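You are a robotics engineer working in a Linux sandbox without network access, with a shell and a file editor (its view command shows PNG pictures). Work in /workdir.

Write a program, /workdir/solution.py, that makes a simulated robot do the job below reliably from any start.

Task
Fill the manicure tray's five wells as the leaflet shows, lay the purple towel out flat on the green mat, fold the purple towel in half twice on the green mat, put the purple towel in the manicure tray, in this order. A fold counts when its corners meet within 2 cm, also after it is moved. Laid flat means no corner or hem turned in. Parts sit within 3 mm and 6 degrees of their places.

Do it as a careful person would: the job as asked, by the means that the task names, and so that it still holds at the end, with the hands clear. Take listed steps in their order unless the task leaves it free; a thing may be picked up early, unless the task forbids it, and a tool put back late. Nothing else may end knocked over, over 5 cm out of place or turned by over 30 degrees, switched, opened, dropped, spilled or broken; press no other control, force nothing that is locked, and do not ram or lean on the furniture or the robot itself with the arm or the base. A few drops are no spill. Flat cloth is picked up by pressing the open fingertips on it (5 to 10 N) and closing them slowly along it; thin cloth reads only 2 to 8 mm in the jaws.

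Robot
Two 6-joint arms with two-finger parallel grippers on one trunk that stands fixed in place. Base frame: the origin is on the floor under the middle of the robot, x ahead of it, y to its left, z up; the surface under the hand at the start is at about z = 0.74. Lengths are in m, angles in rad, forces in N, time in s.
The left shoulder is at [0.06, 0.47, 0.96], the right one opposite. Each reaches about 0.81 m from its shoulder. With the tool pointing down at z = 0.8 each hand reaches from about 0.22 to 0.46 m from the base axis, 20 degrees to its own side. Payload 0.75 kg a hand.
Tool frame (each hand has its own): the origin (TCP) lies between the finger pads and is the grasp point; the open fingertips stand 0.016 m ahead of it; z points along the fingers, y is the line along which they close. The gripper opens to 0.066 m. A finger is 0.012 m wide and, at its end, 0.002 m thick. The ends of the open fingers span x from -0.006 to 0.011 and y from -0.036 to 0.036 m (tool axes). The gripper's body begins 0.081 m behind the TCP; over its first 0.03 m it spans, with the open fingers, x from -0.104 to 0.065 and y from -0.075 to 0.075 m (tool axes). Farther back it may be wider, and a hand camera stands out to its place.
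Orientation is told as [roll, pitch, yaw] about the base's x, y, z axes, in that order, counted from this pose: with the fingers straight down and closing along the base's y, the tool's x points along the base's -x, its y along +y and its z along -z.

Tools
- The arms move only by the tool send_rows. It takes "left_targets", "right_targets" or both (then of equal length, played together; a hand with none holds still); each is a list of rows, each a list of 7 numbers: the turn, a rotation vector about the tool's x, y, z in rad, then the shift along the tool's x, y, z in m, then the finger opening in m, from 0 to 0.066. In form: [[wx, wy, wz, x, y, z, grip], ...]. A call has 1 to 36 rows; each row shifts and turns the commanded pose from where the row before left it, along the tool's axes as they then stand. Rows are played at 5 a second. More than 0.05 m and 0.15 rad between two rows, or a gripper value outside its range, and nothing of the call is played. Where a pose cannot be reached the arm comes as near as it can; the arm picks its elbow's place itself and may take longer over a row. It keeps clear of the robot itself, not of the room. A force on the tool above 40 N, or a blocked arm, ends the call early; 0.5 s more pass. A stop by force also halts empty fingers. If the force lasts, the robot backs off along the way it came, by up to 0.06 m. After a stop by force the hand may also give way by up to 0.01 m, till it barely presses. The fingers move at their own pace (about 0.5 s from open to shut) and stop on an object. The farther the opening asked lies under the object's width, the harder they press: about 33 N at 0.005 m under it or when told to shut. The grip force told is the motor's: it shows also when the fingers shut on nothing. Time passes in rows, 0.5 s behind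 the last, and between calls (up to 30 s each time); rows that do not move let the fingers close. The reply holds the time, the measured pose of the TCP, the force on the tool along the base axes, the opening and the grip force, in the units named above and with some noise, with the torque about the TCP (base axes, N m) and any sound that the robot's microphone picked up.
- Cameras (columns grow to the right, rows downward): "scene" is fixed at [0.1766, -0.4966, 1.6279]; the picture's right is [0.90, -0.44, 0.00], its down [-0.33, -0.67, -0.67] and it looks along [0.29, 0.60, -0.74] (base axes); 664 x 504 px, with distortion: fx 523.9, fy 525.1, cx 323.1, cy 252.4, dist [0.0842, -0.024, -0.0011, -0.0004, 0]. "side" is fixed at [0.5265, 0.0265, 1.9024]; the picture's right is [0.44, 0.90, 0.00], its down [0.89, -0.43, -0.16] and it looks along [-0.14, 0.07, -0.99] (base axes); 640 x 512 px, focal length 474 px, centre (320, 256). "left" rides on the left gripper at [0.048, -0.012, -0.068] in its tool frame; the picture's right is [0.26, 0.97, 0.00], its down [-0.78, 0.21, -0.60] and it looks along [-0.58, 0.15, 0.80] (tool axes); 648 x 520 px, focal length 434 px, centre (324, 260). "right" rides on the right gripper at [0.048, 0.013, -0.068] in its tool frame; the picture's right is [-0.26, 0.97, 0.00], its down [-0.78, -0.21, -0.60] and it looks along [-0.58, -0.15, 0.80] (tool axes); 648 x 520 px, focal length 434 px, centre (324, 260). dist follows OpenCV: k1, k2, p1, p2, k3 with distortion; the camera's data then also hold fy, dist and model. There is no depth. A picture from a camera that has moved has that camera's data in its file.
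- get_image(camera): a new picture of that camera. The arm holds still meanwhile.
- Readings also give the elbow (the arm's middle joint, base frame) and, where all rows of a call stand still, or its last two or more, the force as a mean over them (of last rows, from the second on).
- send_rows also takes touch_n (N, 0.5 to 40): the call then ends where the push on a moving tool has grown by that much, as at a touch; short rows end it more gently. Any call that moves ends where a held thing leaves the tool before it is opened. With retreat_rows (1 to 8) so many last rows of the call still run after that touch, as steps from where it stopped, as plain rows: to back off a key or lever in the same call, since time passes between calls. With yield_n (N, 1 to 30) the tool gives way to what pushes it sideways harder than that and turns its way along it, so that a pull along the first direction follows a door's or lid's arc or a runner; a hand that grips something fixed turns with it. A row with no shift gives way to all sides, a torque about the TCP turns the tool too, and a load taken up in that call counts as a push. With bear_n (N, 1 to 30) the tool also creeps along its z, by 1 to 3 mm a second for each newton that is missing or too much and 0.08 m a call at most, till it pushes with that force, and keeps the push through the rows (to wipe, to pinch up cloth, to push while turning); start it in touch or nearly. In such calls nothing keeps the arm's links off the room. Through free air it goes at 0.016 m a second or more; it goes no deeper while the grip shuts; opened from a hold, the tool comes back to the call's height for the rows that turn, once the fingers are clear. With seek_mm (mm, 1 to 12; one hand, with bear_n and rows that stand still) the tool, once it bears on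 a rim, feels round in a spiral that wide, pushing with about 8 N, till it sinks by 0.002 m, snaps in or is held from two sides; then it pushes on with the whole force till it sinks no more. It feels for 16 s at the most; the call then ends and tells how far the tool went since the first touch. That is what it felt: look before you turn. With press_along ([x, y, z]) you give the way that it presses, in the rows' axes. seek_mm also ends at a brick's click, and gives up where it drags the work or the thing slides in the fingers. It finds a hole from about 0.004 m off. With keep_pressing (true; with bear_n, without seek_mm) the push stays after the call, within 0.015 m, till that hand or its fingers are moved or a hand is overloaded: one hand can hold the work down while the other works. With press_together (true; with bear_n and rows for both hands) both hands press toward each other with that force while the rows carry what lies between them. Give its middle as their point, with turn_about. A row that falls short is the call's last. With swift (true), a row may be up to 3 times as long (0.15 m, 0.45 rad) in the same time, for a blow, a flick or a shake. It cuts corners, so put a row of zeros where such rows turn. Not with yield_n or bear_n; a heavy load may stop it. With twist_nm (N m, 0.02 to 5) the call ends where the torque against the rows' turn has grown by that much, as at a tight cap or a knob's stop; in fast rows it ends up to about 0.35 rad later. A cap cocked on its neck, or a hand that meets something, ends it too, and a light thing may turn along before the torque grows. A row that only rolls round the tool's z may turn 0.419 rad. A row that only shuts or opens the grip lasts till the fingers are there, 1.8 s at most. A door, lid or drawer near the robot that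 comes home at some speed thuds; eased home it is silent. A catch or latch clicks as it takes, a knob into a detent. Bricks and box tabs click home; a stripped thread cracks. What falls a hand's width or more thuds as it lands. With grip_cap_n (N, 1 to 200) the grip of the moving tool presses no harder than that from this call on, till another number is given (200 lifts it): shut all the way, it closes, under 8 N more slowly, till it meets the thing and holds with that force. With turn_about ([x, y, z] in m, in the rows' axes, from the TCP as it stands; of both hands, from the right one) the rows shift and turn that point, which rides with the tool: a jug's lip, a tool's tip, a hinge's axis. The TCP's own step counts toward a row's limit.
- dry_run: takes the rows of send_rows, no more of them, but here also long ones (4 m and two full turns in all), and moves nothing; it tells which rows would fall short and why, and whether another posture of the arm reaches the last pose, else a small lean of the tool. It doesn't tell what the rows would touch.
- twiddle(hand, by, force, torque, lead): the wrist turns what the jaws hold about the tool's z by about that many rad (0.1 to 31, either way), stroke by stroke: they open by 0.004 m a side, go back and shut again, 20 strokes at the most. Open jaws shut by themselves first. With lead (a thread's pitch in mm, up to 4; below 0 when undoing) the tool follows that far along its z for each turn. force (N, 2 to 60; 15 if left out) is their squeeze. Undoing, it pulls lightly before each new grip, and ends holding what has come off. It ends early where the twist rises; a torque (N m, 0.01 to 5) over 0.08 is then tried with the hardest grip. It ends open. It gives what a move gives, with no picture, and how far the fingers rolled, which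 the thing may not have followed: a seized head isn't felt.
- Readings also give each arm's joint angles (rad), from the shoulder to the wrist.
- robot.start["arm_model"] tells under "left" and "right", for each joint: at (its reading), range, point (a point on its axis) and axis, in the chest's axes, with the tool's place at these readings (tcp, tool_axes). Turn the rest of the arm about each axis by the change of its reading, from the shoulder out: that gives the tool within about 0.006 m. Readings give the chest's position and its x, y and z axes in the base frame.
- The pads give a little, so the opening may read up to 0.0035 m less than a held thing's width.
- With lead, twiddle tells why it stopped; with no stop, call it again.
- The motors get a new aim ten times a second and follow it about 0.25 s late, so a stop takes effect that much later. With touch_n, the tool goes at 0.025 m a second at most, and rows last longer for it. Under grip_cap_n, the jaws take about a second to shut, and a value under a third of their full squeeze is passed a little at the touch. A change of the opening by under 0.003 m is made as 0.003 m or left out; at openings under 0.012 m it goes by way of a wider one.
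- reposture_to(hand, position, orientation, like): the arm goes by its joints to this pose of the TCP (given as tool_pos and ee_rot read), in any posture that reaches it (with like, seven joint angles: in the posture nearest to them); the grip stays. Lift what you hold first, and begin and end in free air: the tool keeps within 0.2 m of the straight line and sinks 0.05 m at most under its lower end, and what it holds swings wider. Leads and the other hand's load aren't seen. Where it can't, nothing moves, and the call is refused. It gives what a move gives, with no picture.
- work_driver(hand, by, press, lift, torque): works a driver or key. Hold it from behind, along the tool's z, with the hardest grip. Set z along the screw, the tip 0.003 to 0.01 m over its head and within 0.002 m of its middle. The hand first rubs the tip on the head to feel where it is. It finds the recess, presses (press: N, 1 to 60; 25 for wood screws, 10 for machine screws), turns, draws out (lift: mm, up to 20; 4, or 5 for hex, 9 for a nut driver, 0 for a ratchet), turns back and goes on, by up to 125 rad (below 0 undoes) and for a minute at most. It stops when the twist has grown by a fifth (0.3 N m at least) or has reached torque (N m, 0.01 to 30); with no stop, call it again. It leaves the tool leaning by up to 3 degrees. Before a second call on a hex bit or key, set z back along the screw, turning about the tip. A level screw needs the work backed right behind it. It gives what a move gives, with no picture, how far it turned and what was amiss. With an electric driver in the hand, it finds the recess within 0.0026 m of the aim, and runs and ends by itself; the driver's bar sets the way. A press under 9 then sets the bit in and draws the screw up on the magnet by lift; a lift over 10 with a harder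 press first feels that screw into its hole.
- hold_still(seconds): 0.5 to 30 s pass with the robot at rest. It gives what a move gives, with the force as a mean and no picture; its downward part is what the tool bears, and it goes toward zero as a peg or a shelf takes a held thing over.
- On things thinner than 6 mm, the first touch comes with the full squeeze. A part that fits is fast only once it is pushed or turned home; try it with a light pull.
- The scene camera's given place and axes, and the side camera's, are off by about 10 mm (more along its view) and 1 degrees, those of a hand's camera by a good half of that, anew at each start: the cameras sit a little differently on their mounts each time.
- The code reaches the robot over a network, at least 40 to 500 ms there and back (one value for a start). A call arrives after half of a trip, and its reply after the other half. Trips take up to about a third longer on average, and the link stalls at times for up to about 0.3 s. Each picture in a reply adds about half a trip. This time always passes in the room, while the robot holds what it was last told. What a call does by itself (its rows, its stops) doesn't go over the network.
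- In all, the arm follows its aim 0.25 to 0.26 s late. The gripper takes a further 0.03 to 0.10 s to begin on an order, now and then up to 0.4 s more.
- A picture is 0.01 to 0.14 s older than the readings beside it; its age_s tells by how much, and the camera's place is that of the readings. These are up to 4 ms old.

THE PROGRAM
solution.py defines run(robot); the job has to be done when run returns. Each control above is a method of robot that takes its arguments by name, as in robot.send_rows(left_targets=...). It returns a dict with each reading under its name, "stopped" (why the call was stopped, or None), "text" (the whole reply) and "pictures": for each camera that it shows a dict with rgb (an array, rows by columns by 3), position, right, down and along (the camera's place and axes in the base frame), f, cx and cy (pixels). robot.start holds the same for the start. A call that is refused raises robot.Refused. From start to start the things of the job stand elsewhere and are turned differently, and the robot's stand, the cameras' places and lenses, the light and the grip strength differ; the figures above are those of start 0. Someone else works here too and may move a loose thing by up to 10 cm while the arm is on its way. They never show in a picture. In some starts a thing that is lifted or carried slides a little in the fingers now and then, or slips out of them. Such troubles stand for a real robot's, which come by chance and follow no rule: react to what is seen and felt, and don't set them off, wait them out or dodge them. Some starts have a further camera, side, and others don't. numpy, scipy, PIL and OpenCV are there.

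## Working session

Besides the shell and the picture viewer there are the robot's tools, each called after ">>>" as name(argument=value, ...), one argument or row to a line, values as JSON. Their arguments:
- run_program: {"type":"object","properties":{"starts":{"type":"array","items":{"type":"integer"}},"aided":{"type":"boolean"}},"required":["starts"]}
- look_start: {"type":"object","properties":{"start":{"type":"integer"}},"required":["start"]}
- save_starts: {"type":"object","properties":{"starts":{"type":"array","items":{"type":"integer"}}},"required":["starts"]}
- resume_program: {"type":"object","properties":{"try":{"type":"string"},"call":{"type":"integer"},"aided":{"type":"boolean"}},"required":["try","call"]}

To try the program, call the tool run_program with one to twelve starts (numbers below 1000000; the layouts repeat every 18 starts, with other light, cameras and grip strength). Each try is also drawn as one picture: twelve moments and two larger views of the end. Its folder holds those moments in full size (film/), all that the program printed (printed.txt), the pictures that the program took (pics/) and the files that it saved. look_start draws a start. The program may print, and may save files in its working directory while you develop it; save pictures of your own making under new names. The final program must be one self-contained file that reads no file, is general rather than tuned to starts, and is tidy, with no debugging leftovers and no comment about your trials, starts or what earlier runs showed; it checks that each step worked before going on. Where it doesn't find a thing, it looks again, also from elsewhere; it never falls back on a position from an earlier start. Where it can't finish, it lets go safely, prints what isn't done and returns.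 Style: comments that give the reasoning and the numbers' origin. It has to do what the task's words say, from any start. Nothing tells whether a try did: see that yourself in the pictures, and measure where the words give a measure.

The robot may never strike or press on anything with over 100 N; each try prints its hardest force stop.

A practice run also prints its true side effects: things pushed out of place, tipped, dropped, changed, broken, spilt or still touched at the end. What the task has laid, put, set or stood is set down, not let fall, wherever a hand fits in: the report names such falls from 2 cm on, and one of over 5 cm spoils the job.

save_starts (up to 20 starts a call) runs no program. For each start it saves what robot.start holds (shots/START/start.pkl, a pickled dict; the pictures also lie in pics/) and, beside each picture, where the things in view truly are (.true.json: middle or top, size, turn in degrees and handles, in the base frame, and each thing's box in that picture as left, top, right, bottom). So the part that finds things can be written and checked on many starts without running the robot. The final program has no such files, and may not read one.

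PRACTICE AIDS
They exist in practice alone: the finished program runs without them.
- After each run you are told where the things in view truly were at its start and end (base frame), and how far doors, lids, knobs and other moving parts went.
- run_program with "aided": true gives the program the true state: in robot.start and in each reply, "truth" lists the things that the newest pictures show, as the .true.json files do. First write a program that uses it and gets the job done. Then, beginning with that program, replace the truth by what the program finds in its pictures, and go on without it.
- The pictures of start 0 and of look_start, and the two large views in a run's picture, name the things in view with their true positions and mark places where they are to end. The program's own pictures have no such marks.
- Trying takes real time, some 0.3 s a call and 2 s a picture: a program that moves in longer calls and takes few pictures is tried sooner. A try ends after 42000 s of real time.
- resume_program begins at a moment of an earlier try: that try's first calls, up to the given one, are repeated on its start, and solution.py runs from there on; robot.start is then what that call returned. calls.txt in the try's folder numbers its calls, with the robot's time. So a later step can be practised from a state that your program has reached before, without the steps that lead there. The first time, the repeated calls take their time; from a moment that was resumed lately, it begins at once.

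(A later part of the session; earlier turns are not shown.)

```bash
cd /workdir && cat src/h_cloth.py src/j_job.py
```

```text
# ======================================================================================
# Seeing and holding cloth
# ======================================================================================

TOWEL = np.array([0.293, 0.396])             # width and length, measured on the flat towel
LAYER = 0.006                                # the height that each loose layer of it takes up
NIP = np.array([FINGER_MIDDLE, 0.0, TIP])    # where cloth leaves the jaws, in the tool's frame
BITE = 0.03                                  # how far inside a hem the inner fingertip comes down
HELD = 0.012                                 # most of that slides out again; this much stays in the jaws
NO_CLOTH = 0.0012                            # one layer reads 2.4 mm or more, empty jaws under 0.5 mm
RIDGE = 0.036                                # the breadth of cloth that is gathered into a ridge

# A way to take hold: what speaks against it, the line along which the jaws close, their opening,
# and the tool's poses with open and with shut jaws.
Pinch = collections.namedtuple("Pinch", "cost across opening wide shut")
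NO_PINCH = Pinch(np.inf, *[None] * 4)


def crossing(point, way, other_point, other_way):
    return point + way * ((other_point - point) @ left_of(other_way)) / (way @ left_of(other_way))


def colour_steps(view, start, end, z, offsets):
    """How sharply the colour changes across each of some parallel lines (NaN where a line is not seen).

    The lines lie 1 mm apart, at `offsets` to the left of start-end. The weave averages out along them.
    """
    lines = np.linspace(start, end, 16)[:, None] + offsets[:, None] * left_of(unit(end - start))
    pixels = view.project(at_height(lines, z))
    profile = np.log(sample(view.rgb, pixels) + 0.02).mean(axis=0)
    steps = np.abs(ndimage.correlate1d(profile, [-0.5, -0.5, 0, 0.5, 0.5], axis=0, mode="nearest")).max(axis=1)
    return np.where(view.shows(pixels).all(axis=0), steps, np.nan)


def wedge_scores(view, patch):
    """For each cell of a level patch, how plainly two hems start there that run about along its rows and columns."""
    pixels = view.project(patch)
    image = np.log(sample(view.rgb, pixels) + 0.02).astype(np.float32)
    size, starts = image.shape[:2], []
    for angle in np.r_[-30:31:6, 60:121:6]:
        turned = cv2.getRotationMatrix2D((size[0] / 2, size[1] / 2), float(angle), 1)
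        rows = cv2.blur(cv2.warpAffine(image, turned, size, borderMode=cv2.BORDER_REPLICATE), (7, 1))
        steps = np.abs(ndimage.gaussian_filter1d(rows, 1.0, axis=0, order=1)).max(axis=2)
        # Only the crests of narrow steps count, since the shading on a curved layer is broad. The weave gives 0.003.
        edges = np.maximum(ndimage.white_tophat(steps, size=(9, 1)) - 0.003, 0)
        edges = ndimage.maximum_filter1d(edges * (steps > 0.99 * ndimage.maximum_filter1d(steps, 3, axis=0)), 3, axis=0)
        edges /= edges + 0.008   # so a faint hem on cloth counts nearly as much as a plain one on the mat
        ahead, behind = (np.min([np.roll(edges, -cell, axis=1) for cell in cells], axis=0)
                         for cells in ((2, 7, 12, 17), (-6, -10)))
        starts.append(cv2.warpAffine(ahead - behind, turned, size, flags=cv2.WARP_INVERSE_MAP | cv2.INTER_LINEAR))
    cloth = ndimage.gaussian_filter(sample(view.paint("purple").view(np.uint8), pixels), 1.0) > 0.5
    cloth, shown = ndimage.binary_fill_holes(cloth), view.shows(pixels)
    wedges = np.reshape(starts, (2, -1, *size)).max(axis=1).min(axis=0).clip(0) * (grown(cloth, 4) & shrunk(shown, 4))
    # A corner that barely peeps out has no hems to speak of, but it leaves less than half of a small disc purple.
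    share = cv2.filter2D(cloth.astype(np.float32), -1, disc(6) / disc(6).sum())
    tips = 7 * (0.48 - share) * (cloth & shrunk(shown, 8) & (share > 0.15))
    return np.maximum(wedges, ndimage.maximum_filter(tips, 3))


def find_corners(views, frame):
    """The corners of stacked layers, in a frame that stands near them with its x and y axes about along their hems."""
    grid = Grid((-0.04, -0.04), (0.07, 0.07), 0.0005)
    heights = np.arange(MAT_Z + 0.001 - frame.p[2], 0.022, 0.0015)
    places = np.vstack([at_height(grid.xy[4:-30:2, 4:-30:2].reshape(-1, 2), z) for z in heights])
    eyes, scores = [frame.inner(view.pose.p) for view in views], []
    for view, eye in zip(views, eyes):
        wedges = ndimage.gaussian_filter(wedge_scores(view, frame.outer(at_height(grid.xy, 0.0))), 1.0)
        scores.append(sample(wedges, grid.cells(eye + (places - eye) * eye[2] / (eye[2] - places[:, 2:]))))
    scores, found = np.array(scores), []
    while True:
        joint = [0.4, 0.6] @ np.sort(scores, axis=0)[:2]   # a corner must show in all views, or plainly in all but one
        if joint.max() < 0.24:                             # wrinkles, and hems that only seem to cross, stay below this
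            break
        found.append(places[joint.argmax()])
        offsets = places - found[-1]
        scores[:, norm(offsets * [1, 1, 0.8]) < 0.005] = 0
        for ray, score in zip(found[-1] - eyes, scores):
            aside = (offsets - ray * offsets[:, 2:] / ray[2])[:, :2]
            # What lies on the same ray is accounted for now, and what lies under this layer cannot be seen.
            score[(norm(aside) < 0.003) | ((aside.min(axis=1) > -0.001) & (offsets[:, 2] < -LAYER))] = 0
    return np.reshape(found, (-1, 3))


class Footprint:
    """The ground that the towel covers: the places that look purple in every view that shows them."""

    def __init__(self, views, z=MAT_Z + LAYER / 2):
        self.views, self.z, self.grid = views, z, Grid(*WORK_AREA, 0.002)
        masks = [ndimage.binary_fill_holes(view.paint("purple")) for view in views]
        purple = painted_share(views, masks, at_height(self.grid.xy, z), 1) > 0.8
        patches = blobs(grown(shrunk(grown(purple, 3), 4), 1), 1000)   # closes slits and drops slivers
        if not patches:
            raise Setback("the towel is not to be seen there")
        self.mask = ndimage.binary_fill_holes(patches[0])
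        self.area = self.mask.sum() * self.grid.cell ** 2
        self.middle = self.grid.xy[self.mask].mean(axis=0)
        self.outline = self.grid.points(outlines(self.mask, 1.0)[0][0])

    def rim(self):
        """Spots all round, a little outside the outline."""
        return self.grid.points(outlines(grown(self.mask, 5))[0][0][::12])

    def corners(self, reach=14):
        """The outline's pointed places as (point, direction into the cloth, angle), sharpest first."""
        ring = self.outline
        before, after = (unit(np.roll(ring, shift, axis=0) - ring) for shift in (reach, -reach))
        inward = unit(before + after)
        convex = self.covers(ring + 0.008 * inward)
        angles = np.where(convex, np.arccos(np.clip((before * after).sum(axis=1), -1, 1)), np.pi)
        peaks = np.flatnonzero((angles == ndimage.minimum_filter1d(angles, reach + 1, mode="wrap")) & (angles < 2.7))
        return [(ring[i], inward[i], angles[i]) for i in sorted(peaks, key=angles.__getitem__)]

    def corner_near(self, corner, *ways):
        """Where two sides of the outline meet that run from about `corner` in about these directions."""
        for _ in range(3):
            sides = []
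            for way in ways:
                along, aside = (self.outline - corner) @ way, (self.outline - corner) @ left_of(way)
                # The tip itself is left out, since it may be rounded or stand up.
                near = (along > 0.018) & (along < 0.07) & (np.abs(aside) < np.minimum(0.8 * along, 0.04))
                slope, start = np.polyfit(along[near], aside[near], 1) if near.sum() > 10 else (0.0, 0.0)
                sides += [corner + start * left_of(way), way + np.clip(slope, -0.4, 0.4) * left_of(way)]
            corner = crossing(*sides)
        return corner

    def quad(self):
        """The corners of a four-sided outline, anticlockwise from the near right one."""
        box = cv2.boxPoints(cv2.minAreaRect(self.outline.astype(np.float32))).astype(float)
        box = box[np.argsort([heading(corner - box.mean(axis=0)) for corner in box])]
        return np.array([self.corner_near(box[i], unit(box[i - 1] - box[i]), unit(box[i - 3] - box[i])) for i in range(4)])

    def oblong(self, size, play):
        """The corners, once the outline is found to be a rectangle of this size with no more than `play` sticking out."""
        corners = self.quad()
        excess = np.sort(norm(corners - np.roll(corners, -1, axis=0))) - np.repeat(size, 2)
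        # The bend of a fold may take up nearly 3 cm of a side.
        if excess.min() < -0.028 or max(excess.max(), np.abs(hull_gap(self.outline, corners)).max()) > play:
            raise Setback("it does not lie neatly folded")
        return corners

    def covers(self, points):
        return sample(self.mask.view(np.uint8), self.grid.cells(points)) > 0.5

    def hem_share(self, start, end):
        """Along how much (0 to 1) of the line between two points an edge is to be seen."""
        stops, offsets = np.linspace(start, end, 15)[1:-1], np.arange(-0.02, 0.02, 0.001)
        steps = np.array([[colour_steps(view, a, b, self.z + LAYER, offsets).max() for view in self.views]
                          for a, b in zip(stops, stops[1:])])
        # Plain cloth gives steps of 0.03, a hem 0.3 and more; a shadow's edge is in few of the views.
        return np.mean(2 * (steps > 0.1).sum(axis=1) > np.isfinite(steps).sum(axis=1))


class Hands:
    """Pinching, carrying and letting go of cloth. Places are those of the nip between the fingertips."""

    def __init__(self, bench):
        self.bench, self.rig = bench, bench.rig
        self.holding = {}   # side -> the hand's yaw less the heading of the finger that came down on the cloth
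        self.blanks = {side: self.rig.look(side) for side in SHOULDER}
        for view in self.blanks.values():   # these only tell what a camera would see past the open fingers
            view.hidden[:] = False
            self.rig.hide_fingers(view, OPEN)

    def nip(self, side):
        return self.rig.aim[side].outer(NIP)

    def lean(self, side):
        """The level vector towards which, and by whose length, the fingers are swung from straight down."""
        fingers = self.rig.aim[side].R[:, 2]
        return unit(fingers[:2]) * np.arccos(np.clip(-fingers[2], -1, 1))

    def yaw(self, side):
        """Where the hand's camera would face if the fingers were swung straight down."""
        swing = tool_axes(0.0, norm(self.lean(side)), heading(self.lean(side))) @ DOWN_POSE
        return heading(-swing.T @ self.rig.aim[side].R[:, 0])

    def pose_at(self, side, point, yaw, lean=(0.0, 0.0)):
        """The hand with its nip at a point, leaning as nearly as wanted as the arm's reach lets it."""
        way = outward(side, point)[:2]
        most = min(1.5, 0.78 + 4 * max(0.0, point[2] - MAT_Z - 0.01))   # more, and the hand's body would touch down
        for share in (1.0, 0.8, 0.6, 0.4, 0.2, 0.0):
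            for extra in np.arange(0, 1.6, 0.04):
                swing = np.multiply(lean, share * np.clip(1.3 - extra, 0, 1)) + extra * way
                R = tool_axes(yaw, min(norm(swing), most), heading(swing))
                tool = Pose(point - R @ NIP, R)
                if self.bench.allows(side, tool, 0.01):
                    # A lean that is merely wished for must not straighten the wrist or come near anything.
                    q = joints_for(side, tool)
                    if not share or (q[4] * np.cos(q[3]) > 0.3 and self.bench.gap(arm_points(side, tool), ground=False) > 0.015):
                        return tool
                    break
        raise Setback("the towel would have to go beyond the arm's reach")

    # ---- taking hold ----

    @staticmethod
    def astride(toe, across, R, opening, roll):
        """The tool with its outer fingertip at `toe`, rolled so that the inner one is the higher."""
        R = turn(-roll * at_height(left_of(across), 0.0)) @ R
        return Pose(toe + R[:, 1] * np.sign(R[:2, 1] @ across) * opening / 2 - R @ NIP, R)

    def pinch_plan(self, side, edge, inward, layers=1, slack=0.5, ending=None):
        """The best way to pinch an edge of the cloth.

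        The jaws close along `inward`, or up to `slack` radians off it. The inner fingertip pins the
        cloth and stays put; the outer one slides along the ground and turns the hem up. `ending` is
        the heading that the inner finger is to get later, for which the wrist must have room.
        """
        def fits(tool, width):
            return self.bench.allows(side, tool, 0.008) and self.bench.room(side, tool, width, ["tray"], touching=True) > 0.004

        bite, margin = BITE + 0.01 * min(layers - 1, 2), 0.006 + 0.002 * layers
        opening = bite + margin
        roll = 0.004 * (layers - 1) / opening   # pressed layers are 4 mm thick
        best = NO_PINCH
        for off in sorted(np.linspace(-slack, slack, 1 + 2 * int(np.ceil(slack / 0.13))), key=abs):
            across = towards(heading(inward) + off)
            pin = edge + inward * bite
            level = self.bench.ground([pin, pin - across * opening])[:, 2].max()
            bearing = heading(outward(side, pin)) - (0 if ending is None else wrap(ending - heading(inward)) / 2)
            yaw = bearing + wrap(heading(across) + np.pi / 2 - bearing, np.pi)
            for lean in np.arange(0, 0.8, 0.06) * np.sign(towards(yaw) @ outward(side, pin)[:2]):
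                cost = abs(off) + 0.6 * lean ** 2
                if cost >= best.cost:
                    break
                R = tool_axes(yaw, lean, yaw)
                wide = self.astride(at_height(pin - across * opening, level), across, R, opening, roll)
                shut = self.astride(at_height(pin, level + min(0.6 * roll * opening, 0.003)), across, R, 0.0, 1.5 * roll)
                if fits(wide, opening) and fits(shut, 0.0):
                    best = Pinch(cost, across, opening, wide, shut)
        return best

    def ridge_plan(self, side, point, across):
        """A plan like that for gathering a ridge at a point, with both fingertips on the cloth."""
        bearing = heading(outward(side, point))
        yaw = bearing + wrap(heading(across) + np.pi / 2 - bearing, np.pi)
        for lean in np.arange(0.3, 0.8, 0.06):
            R = tool_axes(yaw, lean, yaw)
            tool = Pose(self.bench.ground(point) - R @ NIP, R)
            if self.bench.allows(side, tool, 0.008):
                return Pinch(0.6 * lean ** 2, across, RIDGE, tool, tool)
        return NO_PINCH

    def pinch(self, plans):
        """Carry out a pinch plan with each named hand, and lift the cloth a little."""
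        rig = self.rig
        if any(plan is NO_PINCH for plan in plans.values()):
            raise Setback("that part of the towel is out of reach")
        _, across, openings, wide, shut = (dict(zip(plans, part)) for part in zip(*plans.values()))
        idle = {side: self.bench.hub(side) for side in SHOULDER.keys() - plans.keys() - self.holding.keys()}
        if idle:
            self.bench.travel(idle)
        self.bench.travel({side: tool.shifted(UP * 0.09) for side, tool in wide.items()}, TABLE_Z + 0.16, grips=openings)
        rig.creep({side: tool.shifted(UP * 0.03) for side, tool in wide.items()}, [0.5, 1.0])
        heights = self.press_down(wide, 0.03)
        self.spy("down", plans)
        rig.follow({side: [shut[side].shifted(UP * heights[side])] for side in plans}, 0.002,
                   grips={side: 0.0 for side in plans}, rest=3, grip_cap_n=200)
        self.holding.update({side: wrap(self.yaw(side) - heading(across[side])) for side in plans})
        self.spy("shut", plans)
        for side in plans:
            rig.trim[side][:] = 0
        rig.follow({side: [shut[side].shifted(UP * 0.045)] for side in plans}, 0.012)
        self.spy("up", plans)
        self.check_hold()

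    def press_down(self, tools, height):
        """Lower the hands step by step from a height above these poses until they press. Returns the last heights."""
        # An arm gives the more, the farther it reaches; so much too deep presses with about 10 N.
        gives = {side: np.interp(norm((tool.p - SHOULDER[side])[:2]), [0.3, 0.7], [0.002, 0.013]) for side, tool in tools.items()}
        heights, going = dict.fromkeys(tools, height), list(tools)
        while going:
            heights.update({side: max(heights[side] - 1.4 * gives[side], -gives[side]) for side in going})
            self.rig.follow({side: [tools[side].shifted(UP * heights[side])] for side in going}, 0.008)
            # Cloth that is thicker than was thought ends it early.
            going = [side for side in going if heights[side] > -gives[side] and self.rig.miss(side)[5] > -1.8 * gives[side]]
        return heights

    def check_hold(self):
        if any(self.rig.width(side) < NO_CLOTH for side in self.holding):
            raise Setback("the towel is not in the fingers")

    def spy(self, tag, sides):
        pass

    # ---- carrying ----

    def carry(self, paths, faces=None, leans=None, step=0.025, rest=0):
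        """Take the nips through their lists of points.

        On the way each hand swings evenly to its lean, and turns until the finger that came
        down on the cloth is on the side that `faces` gives as a heading.
        """
        poses = {}
        for side, path in paths.items():
            line = np.vstack([self.nip(side), path])
            shares = np.linspace(0, 1, 1 + len(path) * max(1, 8 // len(path)))[1:]
            points = np.array([np.interp(shares, np.linspace(0, 1, len(line)), axis) for axis in line.T]).T
            # Counted from the arm's own direction, the yaw never passes through the wrist's stop.
            first = last = wrap(self.yaw(side) - heading(outward(side, line[0])))
            if faces:
                last += wrap(faces[side] + self.holding[side] - heading(outward(side, line[-1])) - first)
            last = np.clip(last, -2.7, 2.7)
            lean, new_lean = self.lean(side), leans[side] if leans else 0.0
            poses[side] = [self.pose_at(side, point, heading(outward(side, point)) + first + share * (last - first),
                                        lean + share * (new_lean - lean)) for point, share in zip(points, shares)]
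        self.rig.follow(poses, step, rest=rest)
        self.check_hold()

    def settle(self, points):
        """Bring the nips the last few centimetres to their points, as exactly as may be."""
        for side in points:
            self.rig.retrim(side)
        self.rig.creep({side: self.pose_at(side, point, self.yaw(side), self.lean(side)) for side, point in points.items()},
                       [0.6, 1.0], 0.01)
        self.spy("laid", points)

    def let_go(self, backs):
        """Open the named hands and draw each away along its level direction, then up."""
        rig = self.rig
        rig.set_jaws({side: [min(OPEN, max(0.0, rig.width(side)) + 0.018)] for side in backs})
        for side in backs:
            self.holding.pop(side, None)
            rig.trim[side][5] = max(rig.trim[side][5], 0.0) + 0.008   # friction now works the other way
        self.spy("open", backs)
        rig.follow({side: [rig.aim[side].shifted(at_height(0.025 * back, z)) for z in (0.025, 0.09)]
                    for side, back in backs.items()}, 0.015)
        rig.set_jaws({side: [OPEN] for side in backs})

    # ---- looking ----

    def glance(self, spots, views, distance):
        """One more registered view by each free hand, from where it best shows the spots least seen so far."""
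        bench, spots = self.bench, at_height(spots, MAT_Z)
        need = 0.2 ** sum((view.shows(view.project(spots)) for view in views), np.zeros(len(spots)))
        free = [side for side in SHOULDER if side not in self.holding]
        free.sort(key=lambda side: norm(spots.mean(axis=0) - SHOULDER[side]))
        goals, lookers = {}, []
        for side in free:
            other = goals.get(OTHER[side], None if OTHER[side] in free else self.rig.aim[OTHER[side]])
            posts = (tool for tool in self._posts(side, spots, need / need.sum(), distance, views)
                     if other is None or bench.apart(side, tool, other) > 0.07)
            goals[side] = next(posts, None)
            lookers += [side] * bool(goals[side])
            goals[side] = goals[side] or bench.hub(side)
        bench.travel(goals, rest=1)
        fresh = [self.rig.look(side) for side in lookers]
        if fresh:
            bench.register(fresh)
        return fresh

    def close_posts(self, side, point, inward):
        """Three poses, well apart, from which a hand sees a corner of the cloth from near by and from outside."""
        bench, posts = self.bench, []
        for offset, lean in itertools.product(np.arange(-2.4, 2.5, 0.4), (-0.25, 0.0, 0.3)):
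            tools = (bench.viewpoint(side, point, heading(inward) + offset, distance, lean) for distance in (0.17, 0.2, 0.24, 0.3))
            for tool in itertools.islice(filter(None, tools), 1):
                ray = (tool @ self.rig.cal.mount[side]).p - point
                if bench.gap(np.linspace(point, point + ray, 20), ["tray"], ground=False) > 0.01:
                    posts.append((tool, unit(ray), 5 * norm(ray) + abs(unit(ray)[:2] @ inward + 0.45) - unit(ray)[2]))
        if len(posts) < 3:
            raise Setback("its corners cannot be looked at")
        best = min(itertools.combinations(posts, 3), key=lambda three: np.mean([cost for _, _, cost in three])
                   - min(0.45, *(norm(a[1] - b[1]) for a, b in itertools.combinations(three, 2))))
        return [tool for tool, _, _ in best]

    def _posts(self, side, spots, weights, distance, views):
        """Poses to look from, best first: steep, near, clear of the fingers, and soon got to."""
        blank, middle, posts = self.blanks[side], (spots.mean(axis=0) + weights @ spots) / 2, []
        for yaw in heading(outward(side, middle)) + np.arange(-2.5, 2.6, 0.5):
            for lean, more in ((-0.2, 0.0), (0.15, 0.08), (0.45, 0.0), (0.5, 0.15)):
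                tool = self.bench.viewpoint(side, middle, yaw, distance + more, lean)
                if tool is None or tool.p[1] * MIRROR[side] > -0.02:   # each hand keeps to its own side
                    continue
                camera = tool @ self.rig.cal.mount[side]
                if all(norm(camera.p - view.pose.p) > 0.25 * distance for view in views):
                    pixels, rays = blank.project(spots, camera), camera.p - spots
                    clear = np.all([blank.shows(pixels + [margin, 10], 20) for margin in (-15, 15)], axis=0)
                    worth = weights @ (clear * unit(rays)[:, 2] * np.sqrt(distance / norm(rays)))
                    posts.append((worth - 0.04 * norm(self.rig.aim[side].twist_to(tool)[:3]), tool))
        return [tool for _, tool in sorted(posts, key=lambda post: -post[0])]


# ======================================================================================
# The job
# ======================================================================================

def run(robot):
    troubles = (Setback, Failure, robot.Refused)
    bench = Bench(Rig(robot))
    worker = filling = Filling(bench)
    undone = "filling the wells, and laying out, folding and putting away the towel"
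    try:
        filling.run()
        undone = "laying out, folding and putting away the towel"
        worker = Towel(bench)
        worker.run()
        worker, undone = filling, "keeping the parts in their wells"
        for part in PARTS:   # the towel passed close by them
            filling.seat(part)
        print("Done: the wells are filled, and the towel lies folded in the tray.")
    except troubles as trouble:
        print(f"Not done: {undone} ({trouble}).")
        with contextlib.suppress(*troubles):
            worker.put_down()
    with contextlib.suppress(*troubles):
        bench.travel({side: bench.hub(side) for side in SHOULDER})
```

```bash
cd /workdir && cat src/g_filling.py
```

```text
# ======================================================================================
# Step 1: filling the wells
# ======================================================================================

# The grasps that are weighed: from which side of the part the hand comes, and how far it leans
# from the part's axis. The strong leans reach far wells and stand a fallen part up again; those
# beyond 1 rad only serve to move one as it lies.
BEARINGS = np.arange(24) * np.pi / 12
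LEANS = np.array([0.0, 0.2, 0.4, 0.55, 0.7, 0.82, -0.2, -0.4, -0.55, -0.7, -0.82, -0.97, -1.25, -1.57, 1.57, 1.9, 2.2])
PAD = np.array([FINGER_MIDDLE, 0.0, 0.008])   # the point of the tool that goes on the part's axis
APPROACH = 0.065                              # the last stretch to a grasp runs along the fingers
SET_DOWN = 0.004                              # a command this much too deep presses with 2 to 3 N
PART_GRIP = 22                                # N; firm, and yet kind to thin plastic and foam
# Where to aim, try after try, in mm outward from the arm and to its left. A part that misses its
# well is pushed outward by the yielding arm, so the first try is a little on the near side.
AIMS = np.array([(-0.5, 0), (-2, 0), (1, 0), (-0.7, 1.5), (-0.7, -1.5), (-3.3, 0), (-0.5, 0)]) / 1000
SURE = 0.5                                    # credit above which a fit is believed; empty ground gets under 0.4


def grasp_on(part, bearing, lean):
    """A tool pose in the part's frame."""
    R = tool_axes(bearing, lean, bearing)
    return Pose(UP * (part.grip_z - PAD[2]) - R @ PAD, R)


def fit_held(views, part, tool, holds, looseness):
    """Fit a part in the jaws. It is taken to sit as in the first of the holds, unless another pose fits clearly better."""
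    def fit(held, swung, slide, swing):
        x, y, z = tool.R.T
        pivot = tool.R @ (held.p - PAD)
        guess = (tool @ held).nudged(np.r_[swung * y, np.cross(swung * y, pivot)])
        # It slides and swings in the plane of the jaws, and little otherwise.
        modes = [np.r_[0, 0, 0, shift] for shift in (slide * x, 0.001 * y, slide * z)]
        modes += [swing * np.r_[axis, np.cross(axis, pivot)] for axis in (0.4 * x, y, 0.4 * z)]
        if not part.square:   # a turn about its own axis does not show
            modes = [mode - np.r_[guess.R[:, 2] * (mode[:3] @ guess.R[:, 2]), 0, 0, 0] for mode in modes]
        return fit_part(views, part, [guess], modes)

    pose, credit = fit(holds[0], 0.0, 0.0015 * looseness, 0.02 * looseness)
    others = [fit(holds[0], 0.0, 0.004, 0.08)]
    if max(credit, others[0][1]) < 0.75:   # a true fit mostly gets more
        others += [fit(held, swung, 0.003, 0.1) for held in holds for swung in (0, -0.2, 0.2, -0.4, 0.4)]
    merits = [other_credit - credit - 0.04 - 6 * norm(other.p - pose.p) for other, other_credit in others]
    return others[np.argmax(merits)] if max(merits) > 0 else (pose, credit)


class Filling:
    """Brings the five parts into their wells, by way of the mat where one grasp will not do."""

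    def __init__(self, bench):
        self.bench, self.rig = bench, bench.rig
        self.label_known = set()

    def well(self, part):
        return self.bench.tray @ part.well

    def run(self):
        self.find_parts(self.bench.survey(), PARTS)
        waiting = list(PARTS)
        while waiting:
            part = self.next_of(waiting)
            self.seat(part)
            waiting.remove(part)

    def next_of(self, waiting):
        """The next part in the leaflet's order, unless it would bar the hand's way to another one's well."""
        places, ease = self.bench.places, {}
        for part in waiting:
            self.bench.places = {**places, part: self.well(part)}
            ease[part] = min([max(self.ratings(side, other, self.well(other)).max() for side in SHOULDER)
                              for other in waiting if other is not part], default=np.inf)
            self.bench.places = places
            if ease[part] > 0.5:
                break
        return max(ease, key=ease.get)

    def seat(self, part):
        """Move a part, in as many goes as it takes, until it is seen in its well."""
        for _ in range(16):
            try:
                if self.bench.loads:   # still in the hand after a setback: set it down for a new grip
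                    self.put(next(iter(self.bench.loads)), part, direct=False)
                if self.seated(part, self.locate(part)):
                    return
                self.put(self.pick(part), part)
            except Setback as setback:
                print(f"{part.name}: {setback}")
                self.recover()
        raise Failure(f"the {part.name} could not be put in its well")

    def seated(self, part, pose):
        # A part that is down in its well is held within 1 mm by it; one on the brim stands 14 mm
        # higher or leans. The bounds lie in between, with room for the error of the fit.
        off = self.well(part).inv() @ pose
        askew = part in self.label_known and abs(heading(off.R[:, 0])) > 0.08   # 6 degrees less the error of reading
        return norm(off.p[:2]) < 0.004 and off.p[2] < 0.006 and off.R[2, 2] > np.cos(0.1) and not askew

    def recover(self):
        for side in SHOULDER:
            if side in self.bench.loads and not self.holds(side):
                part, held = self.bench.loads.pop(side)
                self.bench.places[part] = Pose(self.bench.ground((self.rig.tool(side) @ held).p), np.eye(3))
                self.label_known.discard(part)
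            if side in self.bench.loads:
                self.bench.loads[side] = (self.bench.loads[side][0], self.possible_holds(side)[0])
            rise = 0.025 if side in self.bench.loads else max(0.0, TRAVEL_Z - self.rig.aim[side].p[2])
            self.rig.move(side, self.rig.aim[side].shifted(UP * rise), 0.02)
            self.rig.refresh_command(side)
            if side not in self.bench.loads:
                self.rig.set_jaws({side: [OPEN]})

    def put_down(self):
        """Set whatever is still in a hand down on the mat, just as it hangs."""
        for side, (part, held) in list(self.bench.loads.items()):
            aim, spot = self.rig.aim[side], self.bench.mat.outer([-0.12, -0.18 * MIRROR[side], MAT_Z - TABLE_Z])
            tool = Pose(spot, turn_z(heading(outward(side, spot)) - heading(outward(side, aim.p))) @ aim.R)
            tool = tool.shifted(UP * (MAT_Z - (tool @ held).outer(part.skin)[:, 2].min()))
            self.bench.travel({side: tool.shifted(UP * 0.04)})
            self.rig.move(side, tool, 0.004)
            self.release(side, tool @ held)

    def holds(self, side):
        return self.rig.width(side) > 0.006

    def possible_holds(self, side):
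        """The held part's poses in the tool's frame, slid down ever farther, that agree with the jaws' opening."""
        part, held = self.bench.loads[side]
        tips = np.arange(min(held.inner(PAD)[2], part.height) + PAD[2] - TIP, part.height, 0.006)
        misfit = np.abs(part.width_at(tips) - self.rig.width(side))
        return [held.ahead(tips[0] - tip) for tip in tips[misfit < misfit.min() + 0.005]]

    # ---- finding ----

    def find_parts(self, views, parts):
        self.bench.find_heap(views)
        spots = self.bench.ground(Grid(*WORK_AREA, 0.005).xy.reshape(-1, 2))
        local = self.bench.mat.inner(spots)
        spots = spots[(local[:, 0] > TABLE_FRONT - 0.02) & (local[:, 1] < WALL_Y) & (local[:, 1] > OTHER_KIT[1][1])]
        for part in parts:
            well = self.well(part)
            pose, credit = fit_part(best_views(views, well.outer(part.middle), 4), part, [well], loose_modes(0.001))
            if credit < 0.7:
                pose, credit = max((pose, credit), search_part(views, part, spots), key=lambda fit: fit[1])
            self.bench.places.pop(part, None)
            self.label_known.discard(part)
            if credit > 0.35:
                self.bench.places[part] = pose

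    def nearer_arm(self, point):
        return min(SHOULDER, key=lambda side: norm(point - SHOULDER[side]))

    def close_view(self, point, offsets, distance=0.2):
        """A picture of a point from near by, turned from the arm's own direction by one of the offsets."""
        side = self.nearer_arm(point)
        for farther in (0.0, 0.04, 0.09, 0.16):
            for offset in offsets:
                tool = self.bench.viewpoint(side, point, heading(outward(side, point)) + offset, distance + farther,
                                            lean=0.35 * np.cos(offset))
                if tool:
                    self.make_way(side, tool)
                    self.bench.travel({side: tool}, self.bench.low_height(side, tool), rest=1)
                    return [self.rig.look(side)]
        return []

    def make_way(self, side, tool):
        other = OTHER[side]
        if self.bench.apart(side, tool) < 0.15 or MIRROR[other] * self.rig.aim[other].p[1] > -0.2:
            self.bench.travel({other: self.bench.hub(other)})

    def locate(self, part):
        """The part's pose from close up. If it is not where it was, the whole bench is searched."""
        for search in range(3):
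            if search or part not in self.bench.places:
                self.find_parts(self.bench.sweep(), PARTS if search < 2 else [part])
            guess = self.bench.places.get(part)
            if guess is None:
                continue
            middle = guess.outer(UP * part.height / 2)
            views = self.close_view(middle, (0.8, 0.4, 0.0)) + self.close_view(middle, (-0.8, -0.4, 1.4))
            if not self.bench.register(views) and not search:
                continue
            pose, credit = fit_resting(views, part, guess, 0.003)
            cocked = [pose.nudged(np.r_[0.3 * axis, 0, 0.004 * left_of(axis), 0.006]) for axis in circle(6)]
            tilted, tilted_credit = fit_part(views, part, [pose] + cocked * int(credit < 0.75), loose_modes(0.003, 0.1, 0.15))
            if tilted_credit > credit + 0.15 and tilted.R[2, 2] < np.cos(0.08):
                pose, credit = tilted, tilted_credit
            if credit > SURE:
                if part.label and upright(pose):
                    pose = self.turn_to_label(views, part, pose)
                self.bench.places[part] = pose
                return pose
        raise Setback("it is nowhere to be seen")

    def turn_to_label(self, views, part, pose):
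        """The pose with its x axis on the label; looks from more sides until an edge of that shows."""
        middle = pose.outer(UP * part.height / 2)
        angle, doubt = read_label(views, part, pose)
        for offsets in ((2.3, 2.0, 1.7), (-2.3, -2.0, -1.7)):
            if doubt < 0.06:
                break
            views = views + self.close_view(middle, offsets)
            angle, doubt = read_label(views, part, pose)
        if doubt < 0.06 or part not in self.label_known:
            pose = Pose(pose.p, pose.R @ turn_z(angle))
        if doubt < 0.06:
            self.label_known.add(part)
        return pose

    # ---- planning ----

    def rate(self, side, part, pose, grasp):
        """How good a grasp is with the part at a pose; minus infinity if it cannot be had."""
        tool = pose @ grasp
        before = tool.ahead(-APPROACH)
        if abs(tool.R[2, 1]) > 0.2 or tool.R[2, 2] > -0.5:   # jaws must close level, and come from above
            return -np.inf
        if not all(reachable(side, stop, 0.02) for stop in (tool, before, tool.shifted(UP * 0.08))):
            return -np.inf
        if not self.bench.allows(side, tool):
            return -np.inf
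        stops = (tool, tool.ahead(-0.02), tool.shifted(UP * 0.025), before)
        body = self.bench.gap(np.vstack([arm_points(side, stop) for stop in stops[::3]]), [part])
        jaws = self.bench.gap(np.vstack([stop.outer(jaw_points(part.grip_width + 0.01)) for stop in stops]),
                              [part, "tray"], ground=False)
        squeeze = max(0.004 - body, 0.001 - jaws, 0.0)   # the shapes are drawn a few millimetres too large
        if squeeze > 0.005:
            return -np.inf
        q = joints_for(side, tool)
        lean = np.arccos(-tool.R[2, 2].clip(-1, 1))
        return (min(body / 0.02, 1) + 1.5 * min(jaws / 0.012, 1) - 0.6 * lean ** 2 - 0.03 * q[5] ** 2 - 0.1 * q[3] ** 2
                + 0.3 * reachable(side, tool, 0.045) - 3 * max(0.4 - q[4], 0.0) - 400 * squeeze)

    def ratings(self, side, part, pose):
        """`rate` for all bearings (rows) and leans (columns)."""
        table = np.full((len(BEARINGS), len(LEANS)), -np.inf)
        if norm(pose.p - SHOULDER[side]) < 0.8:
            for i in range(0, len(BEARINGS), len(BEARINGS) // 4 if part.square else 1):
                table[i] = [self.rate(side, part, pose, grasp_on(part, BEARINGS[i], lean)) for lean in LEANS]
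        return table

    def stages(self, part):
        """Free spots on the mat, where both arms reach, for setting a part down in between."""
        mat = self.bench.mat
        spots = [at_height(xy, MAT_Z) for xy in Grid((0.34, -0.04), (0.52, 0.21), 0.04).xy.reshape(-1, 2)]
        spots = [spot for spot in spots if np.all(np.abs(mat.inner(spot))[:2] < LANDMARKS["mat"][:2] / 2 - 0.035)]
        spots.sort(key=lambda spot: norm(spot[:2] - [0.38, 0.1])
                   - 4 * min(0.07, self.bench.gap(spot + 0.03 * at_height(circle(8), 1), [part], ground=False)))
        return [Pose(spot, np.eye(3)) for spot in spots[:1] + spots[2:8:5]]

    def plan(self, part, now, direct=True):
        """Given each arm's ratings of the grasps as things are: (side, index of the grasp, where to put it)."""
        def best_move(tables, pose, there, spins):
            """The best (worth, side, index, goal) with the part turned at `pose` by one of the spins."""
            moves = [(-np.inf,)]
            for side in tables:
                for spin in spins:
                    total = tables[side] + np.roll(there[side], -spin, axis=0)
                    moves.append((total.max(), side, np.unravel_index(total.argmax(), total.shape),
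                                  Pose(pose.p, pose.R @ turn_z(BEARINGS[spin]))))
            return max(moves, key=lambda move: move[0])

        count = len(BEARINGS)
        well = self.well(part)
        at_well = {side: self.ratings(side, part, well) for side in SHOULDER}
        easiest = max(table.max() for table in at_well.values())
        if easiest == -np.inf:
            raise Failure(f"no hand gets to the well of the {part.name}")
        alike = range(0, count, count if part.label else count // 4 if part.square else 1)
        best = best_move(now, well, at_well, alike if direct else ())
        for stage in self.stages(part):
            if best[0] > max(table.max() for table in now.values()) + easiest - 1.0:
                break
            at_stage = {side: self.ratings(side, part, stage) for side in SHOULDER}
            for spin in range(count):
                first = best_move(now, stage, at_stage, [spin])
                onward = best_move({side: np.roll(at_stage[side], -spin, axis=0) for side in SHOULDER},
                                   well, at_well, alike)[0]
                # A stage adds two ratings of 2.8 at best, and the handling counts against it. One
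                # from which the well is not to be had yet is still better than none.
                best = max(best, (first[0] + max(onward, -10) - 6.3, *first[1:]), key=lambda move: move[0])
        if best[0] < -50:   # it lies so that it cannot be stood up, and has to be laid another way round first
            for stage in self.stages(part)[:2]:
                at_stage = {side: self.ratings(side, part, stage) for side in SHOULDER}
                for posture in lying_postures(part)[::2]:
                    there = {side: self.ratings(side, part, stage @ posture) for side in SHOULDER}
                    first = best_move(now, stage @ posture, there, range(count))
                    onward = best_move(there, stage, at_stage, range(count))[0]
                    best = max(best, (first[0] + onward, *first[1:]), key=lambda move: move[0])
        if best[0] == -np.inf:
            raise Setback("no way to take hold of it was found")
        return best[1:]

    def opening_at(self, part, tool):
        """The widest opening that leaves the fingers clear of the neighbours."""
        for opening in np.linspace(OPEN, part.grip_width + 0.008, 7):
            jaws = np.vstack([tool.ahead(-back).outer(jaw_points(opening)) for back in (0, 0.015, 0.03)])
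            if self.bench.gap(jaws, [part, "tray"], ground=False) > min(0.008, (opening - part.grip_width) / 2):
                break
        return opening

    # ---- handling ----

    def pick(self, part):
        bench, rig = self.bench, self.rig
        pose = bench.places[part]
        side, (i, j), _ = self.plan(part, {side: self.ratings(side, part, pose) for side in SHOULDER})
        tool = pose @ grasp_on(part, BEARINGS[i], LEANS[j])
        start = tool.ahead(-APPROACH - max(0.0, part.height - part.grip_z - 0.01)).shifted(UP * 0.015)
        self.make_way(side, tool)
        bench.travel({side: start}, bench.low_height(side, start))
        # Someone may have moved the part meanwhile, so look before and after going down round it.
        rig.creep({side: start.blend(tool, 0.3)}, [1.0])
        self.expect(side, part, pose)
        rig.set_jaws({side: [self.opening_at(part, tool)]})
        rig.creep({side: tool}, [0.45, 0.8, 1.0])
        self.expect(side, part, pose)
        rig.set_jaws({side: [0.0]}, grip_cap_n=PART_GRIP)
        # The jaws centre the part between them and square it up.
        held = rig.tool(side).inv() @ bench.places.pop(part)
        bench.loads[side] = (part, held.shifted([0, -held.outer(UP * part.grip_z)[1], 0]))
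        if not self.holds(side):
            raise Setback("the jaws closed on nothing")
        rig.trim[side][5] = max(rig.trim[side][5], 0.0) + 0.008   # friction now works the other way
        rig.move(side, tool.shifted(UP * 0.03), 0.015)
        return side

    def expect(self, side, part, pose):
        seen, support = fit_outline([self.rig.look(side)], part, pose, loose_modes(0.002, 0.03))
        if support < 0.45 or norm(seen.p - pose.p) > 0.006:
            raise Setback("it is no longer where it was")

    def watch_post(self, side, tool, point):
        """Where the other hand sees a held part from, as nearly across the holding hand's view as it can."""
        other = OTHER[side]
        bearing = heading(outward(other, point))
        for distance in np.arange(0.24, 0.8, 0.04):
            post = self.bench.viewpoint(other, point, bearing, distance, lean=0.4, other=tool)
            if post:
                return post
        return self.bench.hub(other, bearing)

    def measure_hold(self, side, looseness=1.0):
        """See with both hand cameras how the part sits in the jaws. Returns its pose."""
        if not self.holds(side):
            raise Setback("it slipped out of the fingers")
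        part, holds = self.bench.loads[side][0], self.possible_holds(side)
        views = [self.rig.look(camera) for camera in SHOULDER]
        if not self.bench.register(views) and norm(self.rig.aim[side].p - self.bench.tray.p) < 0.25:
            self.rig.move(side, self.rig.aim[side].shifted(UP * 0.03))
            self.find_parts(self.bench.sweep(), [other for other in PARTS if other is not part])
            raise Setback("the tray is no longer where it was")
        tool = self.rig.tool(side)
        pose, credit = fit_held(views, part, tool, holds, looseness)
        if credit > 0.4:
            self.bench.loads[side] = (part, tool.inv() @ pose)
        return tool @ self.bench.loads[side][1]

    def put(self, side, part, direct=True):
        """Carry the held part to its well, or to a stage on the way, and set it down there."""
        bench = self.bench
        held = bench.loads[side][1]
        likeness = np.array([[np.trace(grasp_on(part, bearing, lean).R @ held.R) for lean in LEANS]
                             for bearing in BEARINGS])
        goal = self.plan(part, {side: 1000 * (likeness - likeness.max())}, direct)[2]
        in_tray = bench.tray.inv() @ goal
        in_well = norm(in_tray.p - part.well.p) < 1e-3
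        start = self.holding_at(side, goal, 0.09)
        self.make_way(side, start)
        bench.travel({side: start}, bench.low_height(side, start), step=0.025)
        bench.travel({OTHER[side]: self.watch_post(side, self.holding_at(side, goal, 0.035), goal.p + UP * 0.05)})
        if in_well:
            pose = self.insert(side, in_tray)
        else:
            self.rig.creep({side: self.holding_at(side, goal, 0.03)}, [0.6, 1.0])
            self.measure_hold(side)
            self.rig.creep({side: self.holding_at(side, goal, 0.012)}, [1.0])
            self.rig.move(side, self.holding_at(side, goal, -SET_DOWN), 0.004, rest=1)
            pose = self.rig.tool(side) @ bench.loads[side][1]
        self.release(side, Pose(at_height(pose.p, goal.p[2]), turn_z(heading(pose.R[:, 0])) if upright(goal) else pose.R))

    def holding_at(self, side, goal, height):
        """The tool pose that has the held part this high above a goal."""
        return goal.shifted(UP * height) @ self.bench.loads[side][1].inv()

    def insert(self, side, in_tray):
        """Lower the held part into its well; where it hangs on the brim, rise and aim a little aside."""
        rig = self.rig

        def above(height):
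            goal = self.bench.tray @ in_tray
            aside = turn_z(heading(outward(side, goal.p))) @ at_height(aim, 0.0)
            tool = self.holding_at(side, goal.shifted(aside), 0.0)
            if not attainable(side, rig.cal.reading_for(side, tool)) or self.bench.gap(arm_points(side, tool)) < -0.004:
                raise Setback("it has shifted in the fingers")
            return tool.shifted(UP * height)

        for aim in AIMS:
            rig.move(side, above(0.085), 0.015)
            # Stages are long and the last trim is gentle, since a joint that turns back lags anew.
            rig.creep({side: above(0.05)}, [0.55, 1.0])
            self.measure_hold(side)
            rig.move(side, above(0.032), 0.015)
            rig.retrim(side, 0.6)
            self.measure_hold(side, 0.4)
            rig.move(side, above(0.006), 0.004, rest=1)
            if rig.miss(side)[5] < -0.003:   # a few small circles and twists work it off the chamfer
                ring = [above(0.005).nudged(0.003 * np.array([0, 0, 20 * x * y, x, y, 0])) for x, y in circle(12)]
                rig.follow({side: ring + [above(0.005)]}, 0.002, rest=1)
            rig.move(side, above(-SET_DOWN), 0.004, rest=1)
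            if rig.miss(side)[5] > -SET_DOWN - 0.007:
                pose = self.measure_hold(side)
                if norm(self.bench.tray.inner(pose.p) - in_tray.p) < 0.008 and upright(pose):
                    return pose
        raise Setback("it did not go down into its well")

    def release(self, side, pose):
        part, _ = self.bench.loads.pop(side)
        self.bench.places[part] = pose
        tool = self.rig.aim[side]
        self.rig.set_jaws({side: [part.grip_width + 0.004, self.opening_at(part, tool)]})
        self.rig.trim[side][5] += 0.008
        self.rig.move(side, tool.ahead(-APPROACH - max(0.0, part.height - part.grip_z - 0.01)), 0.012)
        self.rig.move(side, self.rig.aim[side].shifted(UP * 0.03), grips={side: OPEN})
```

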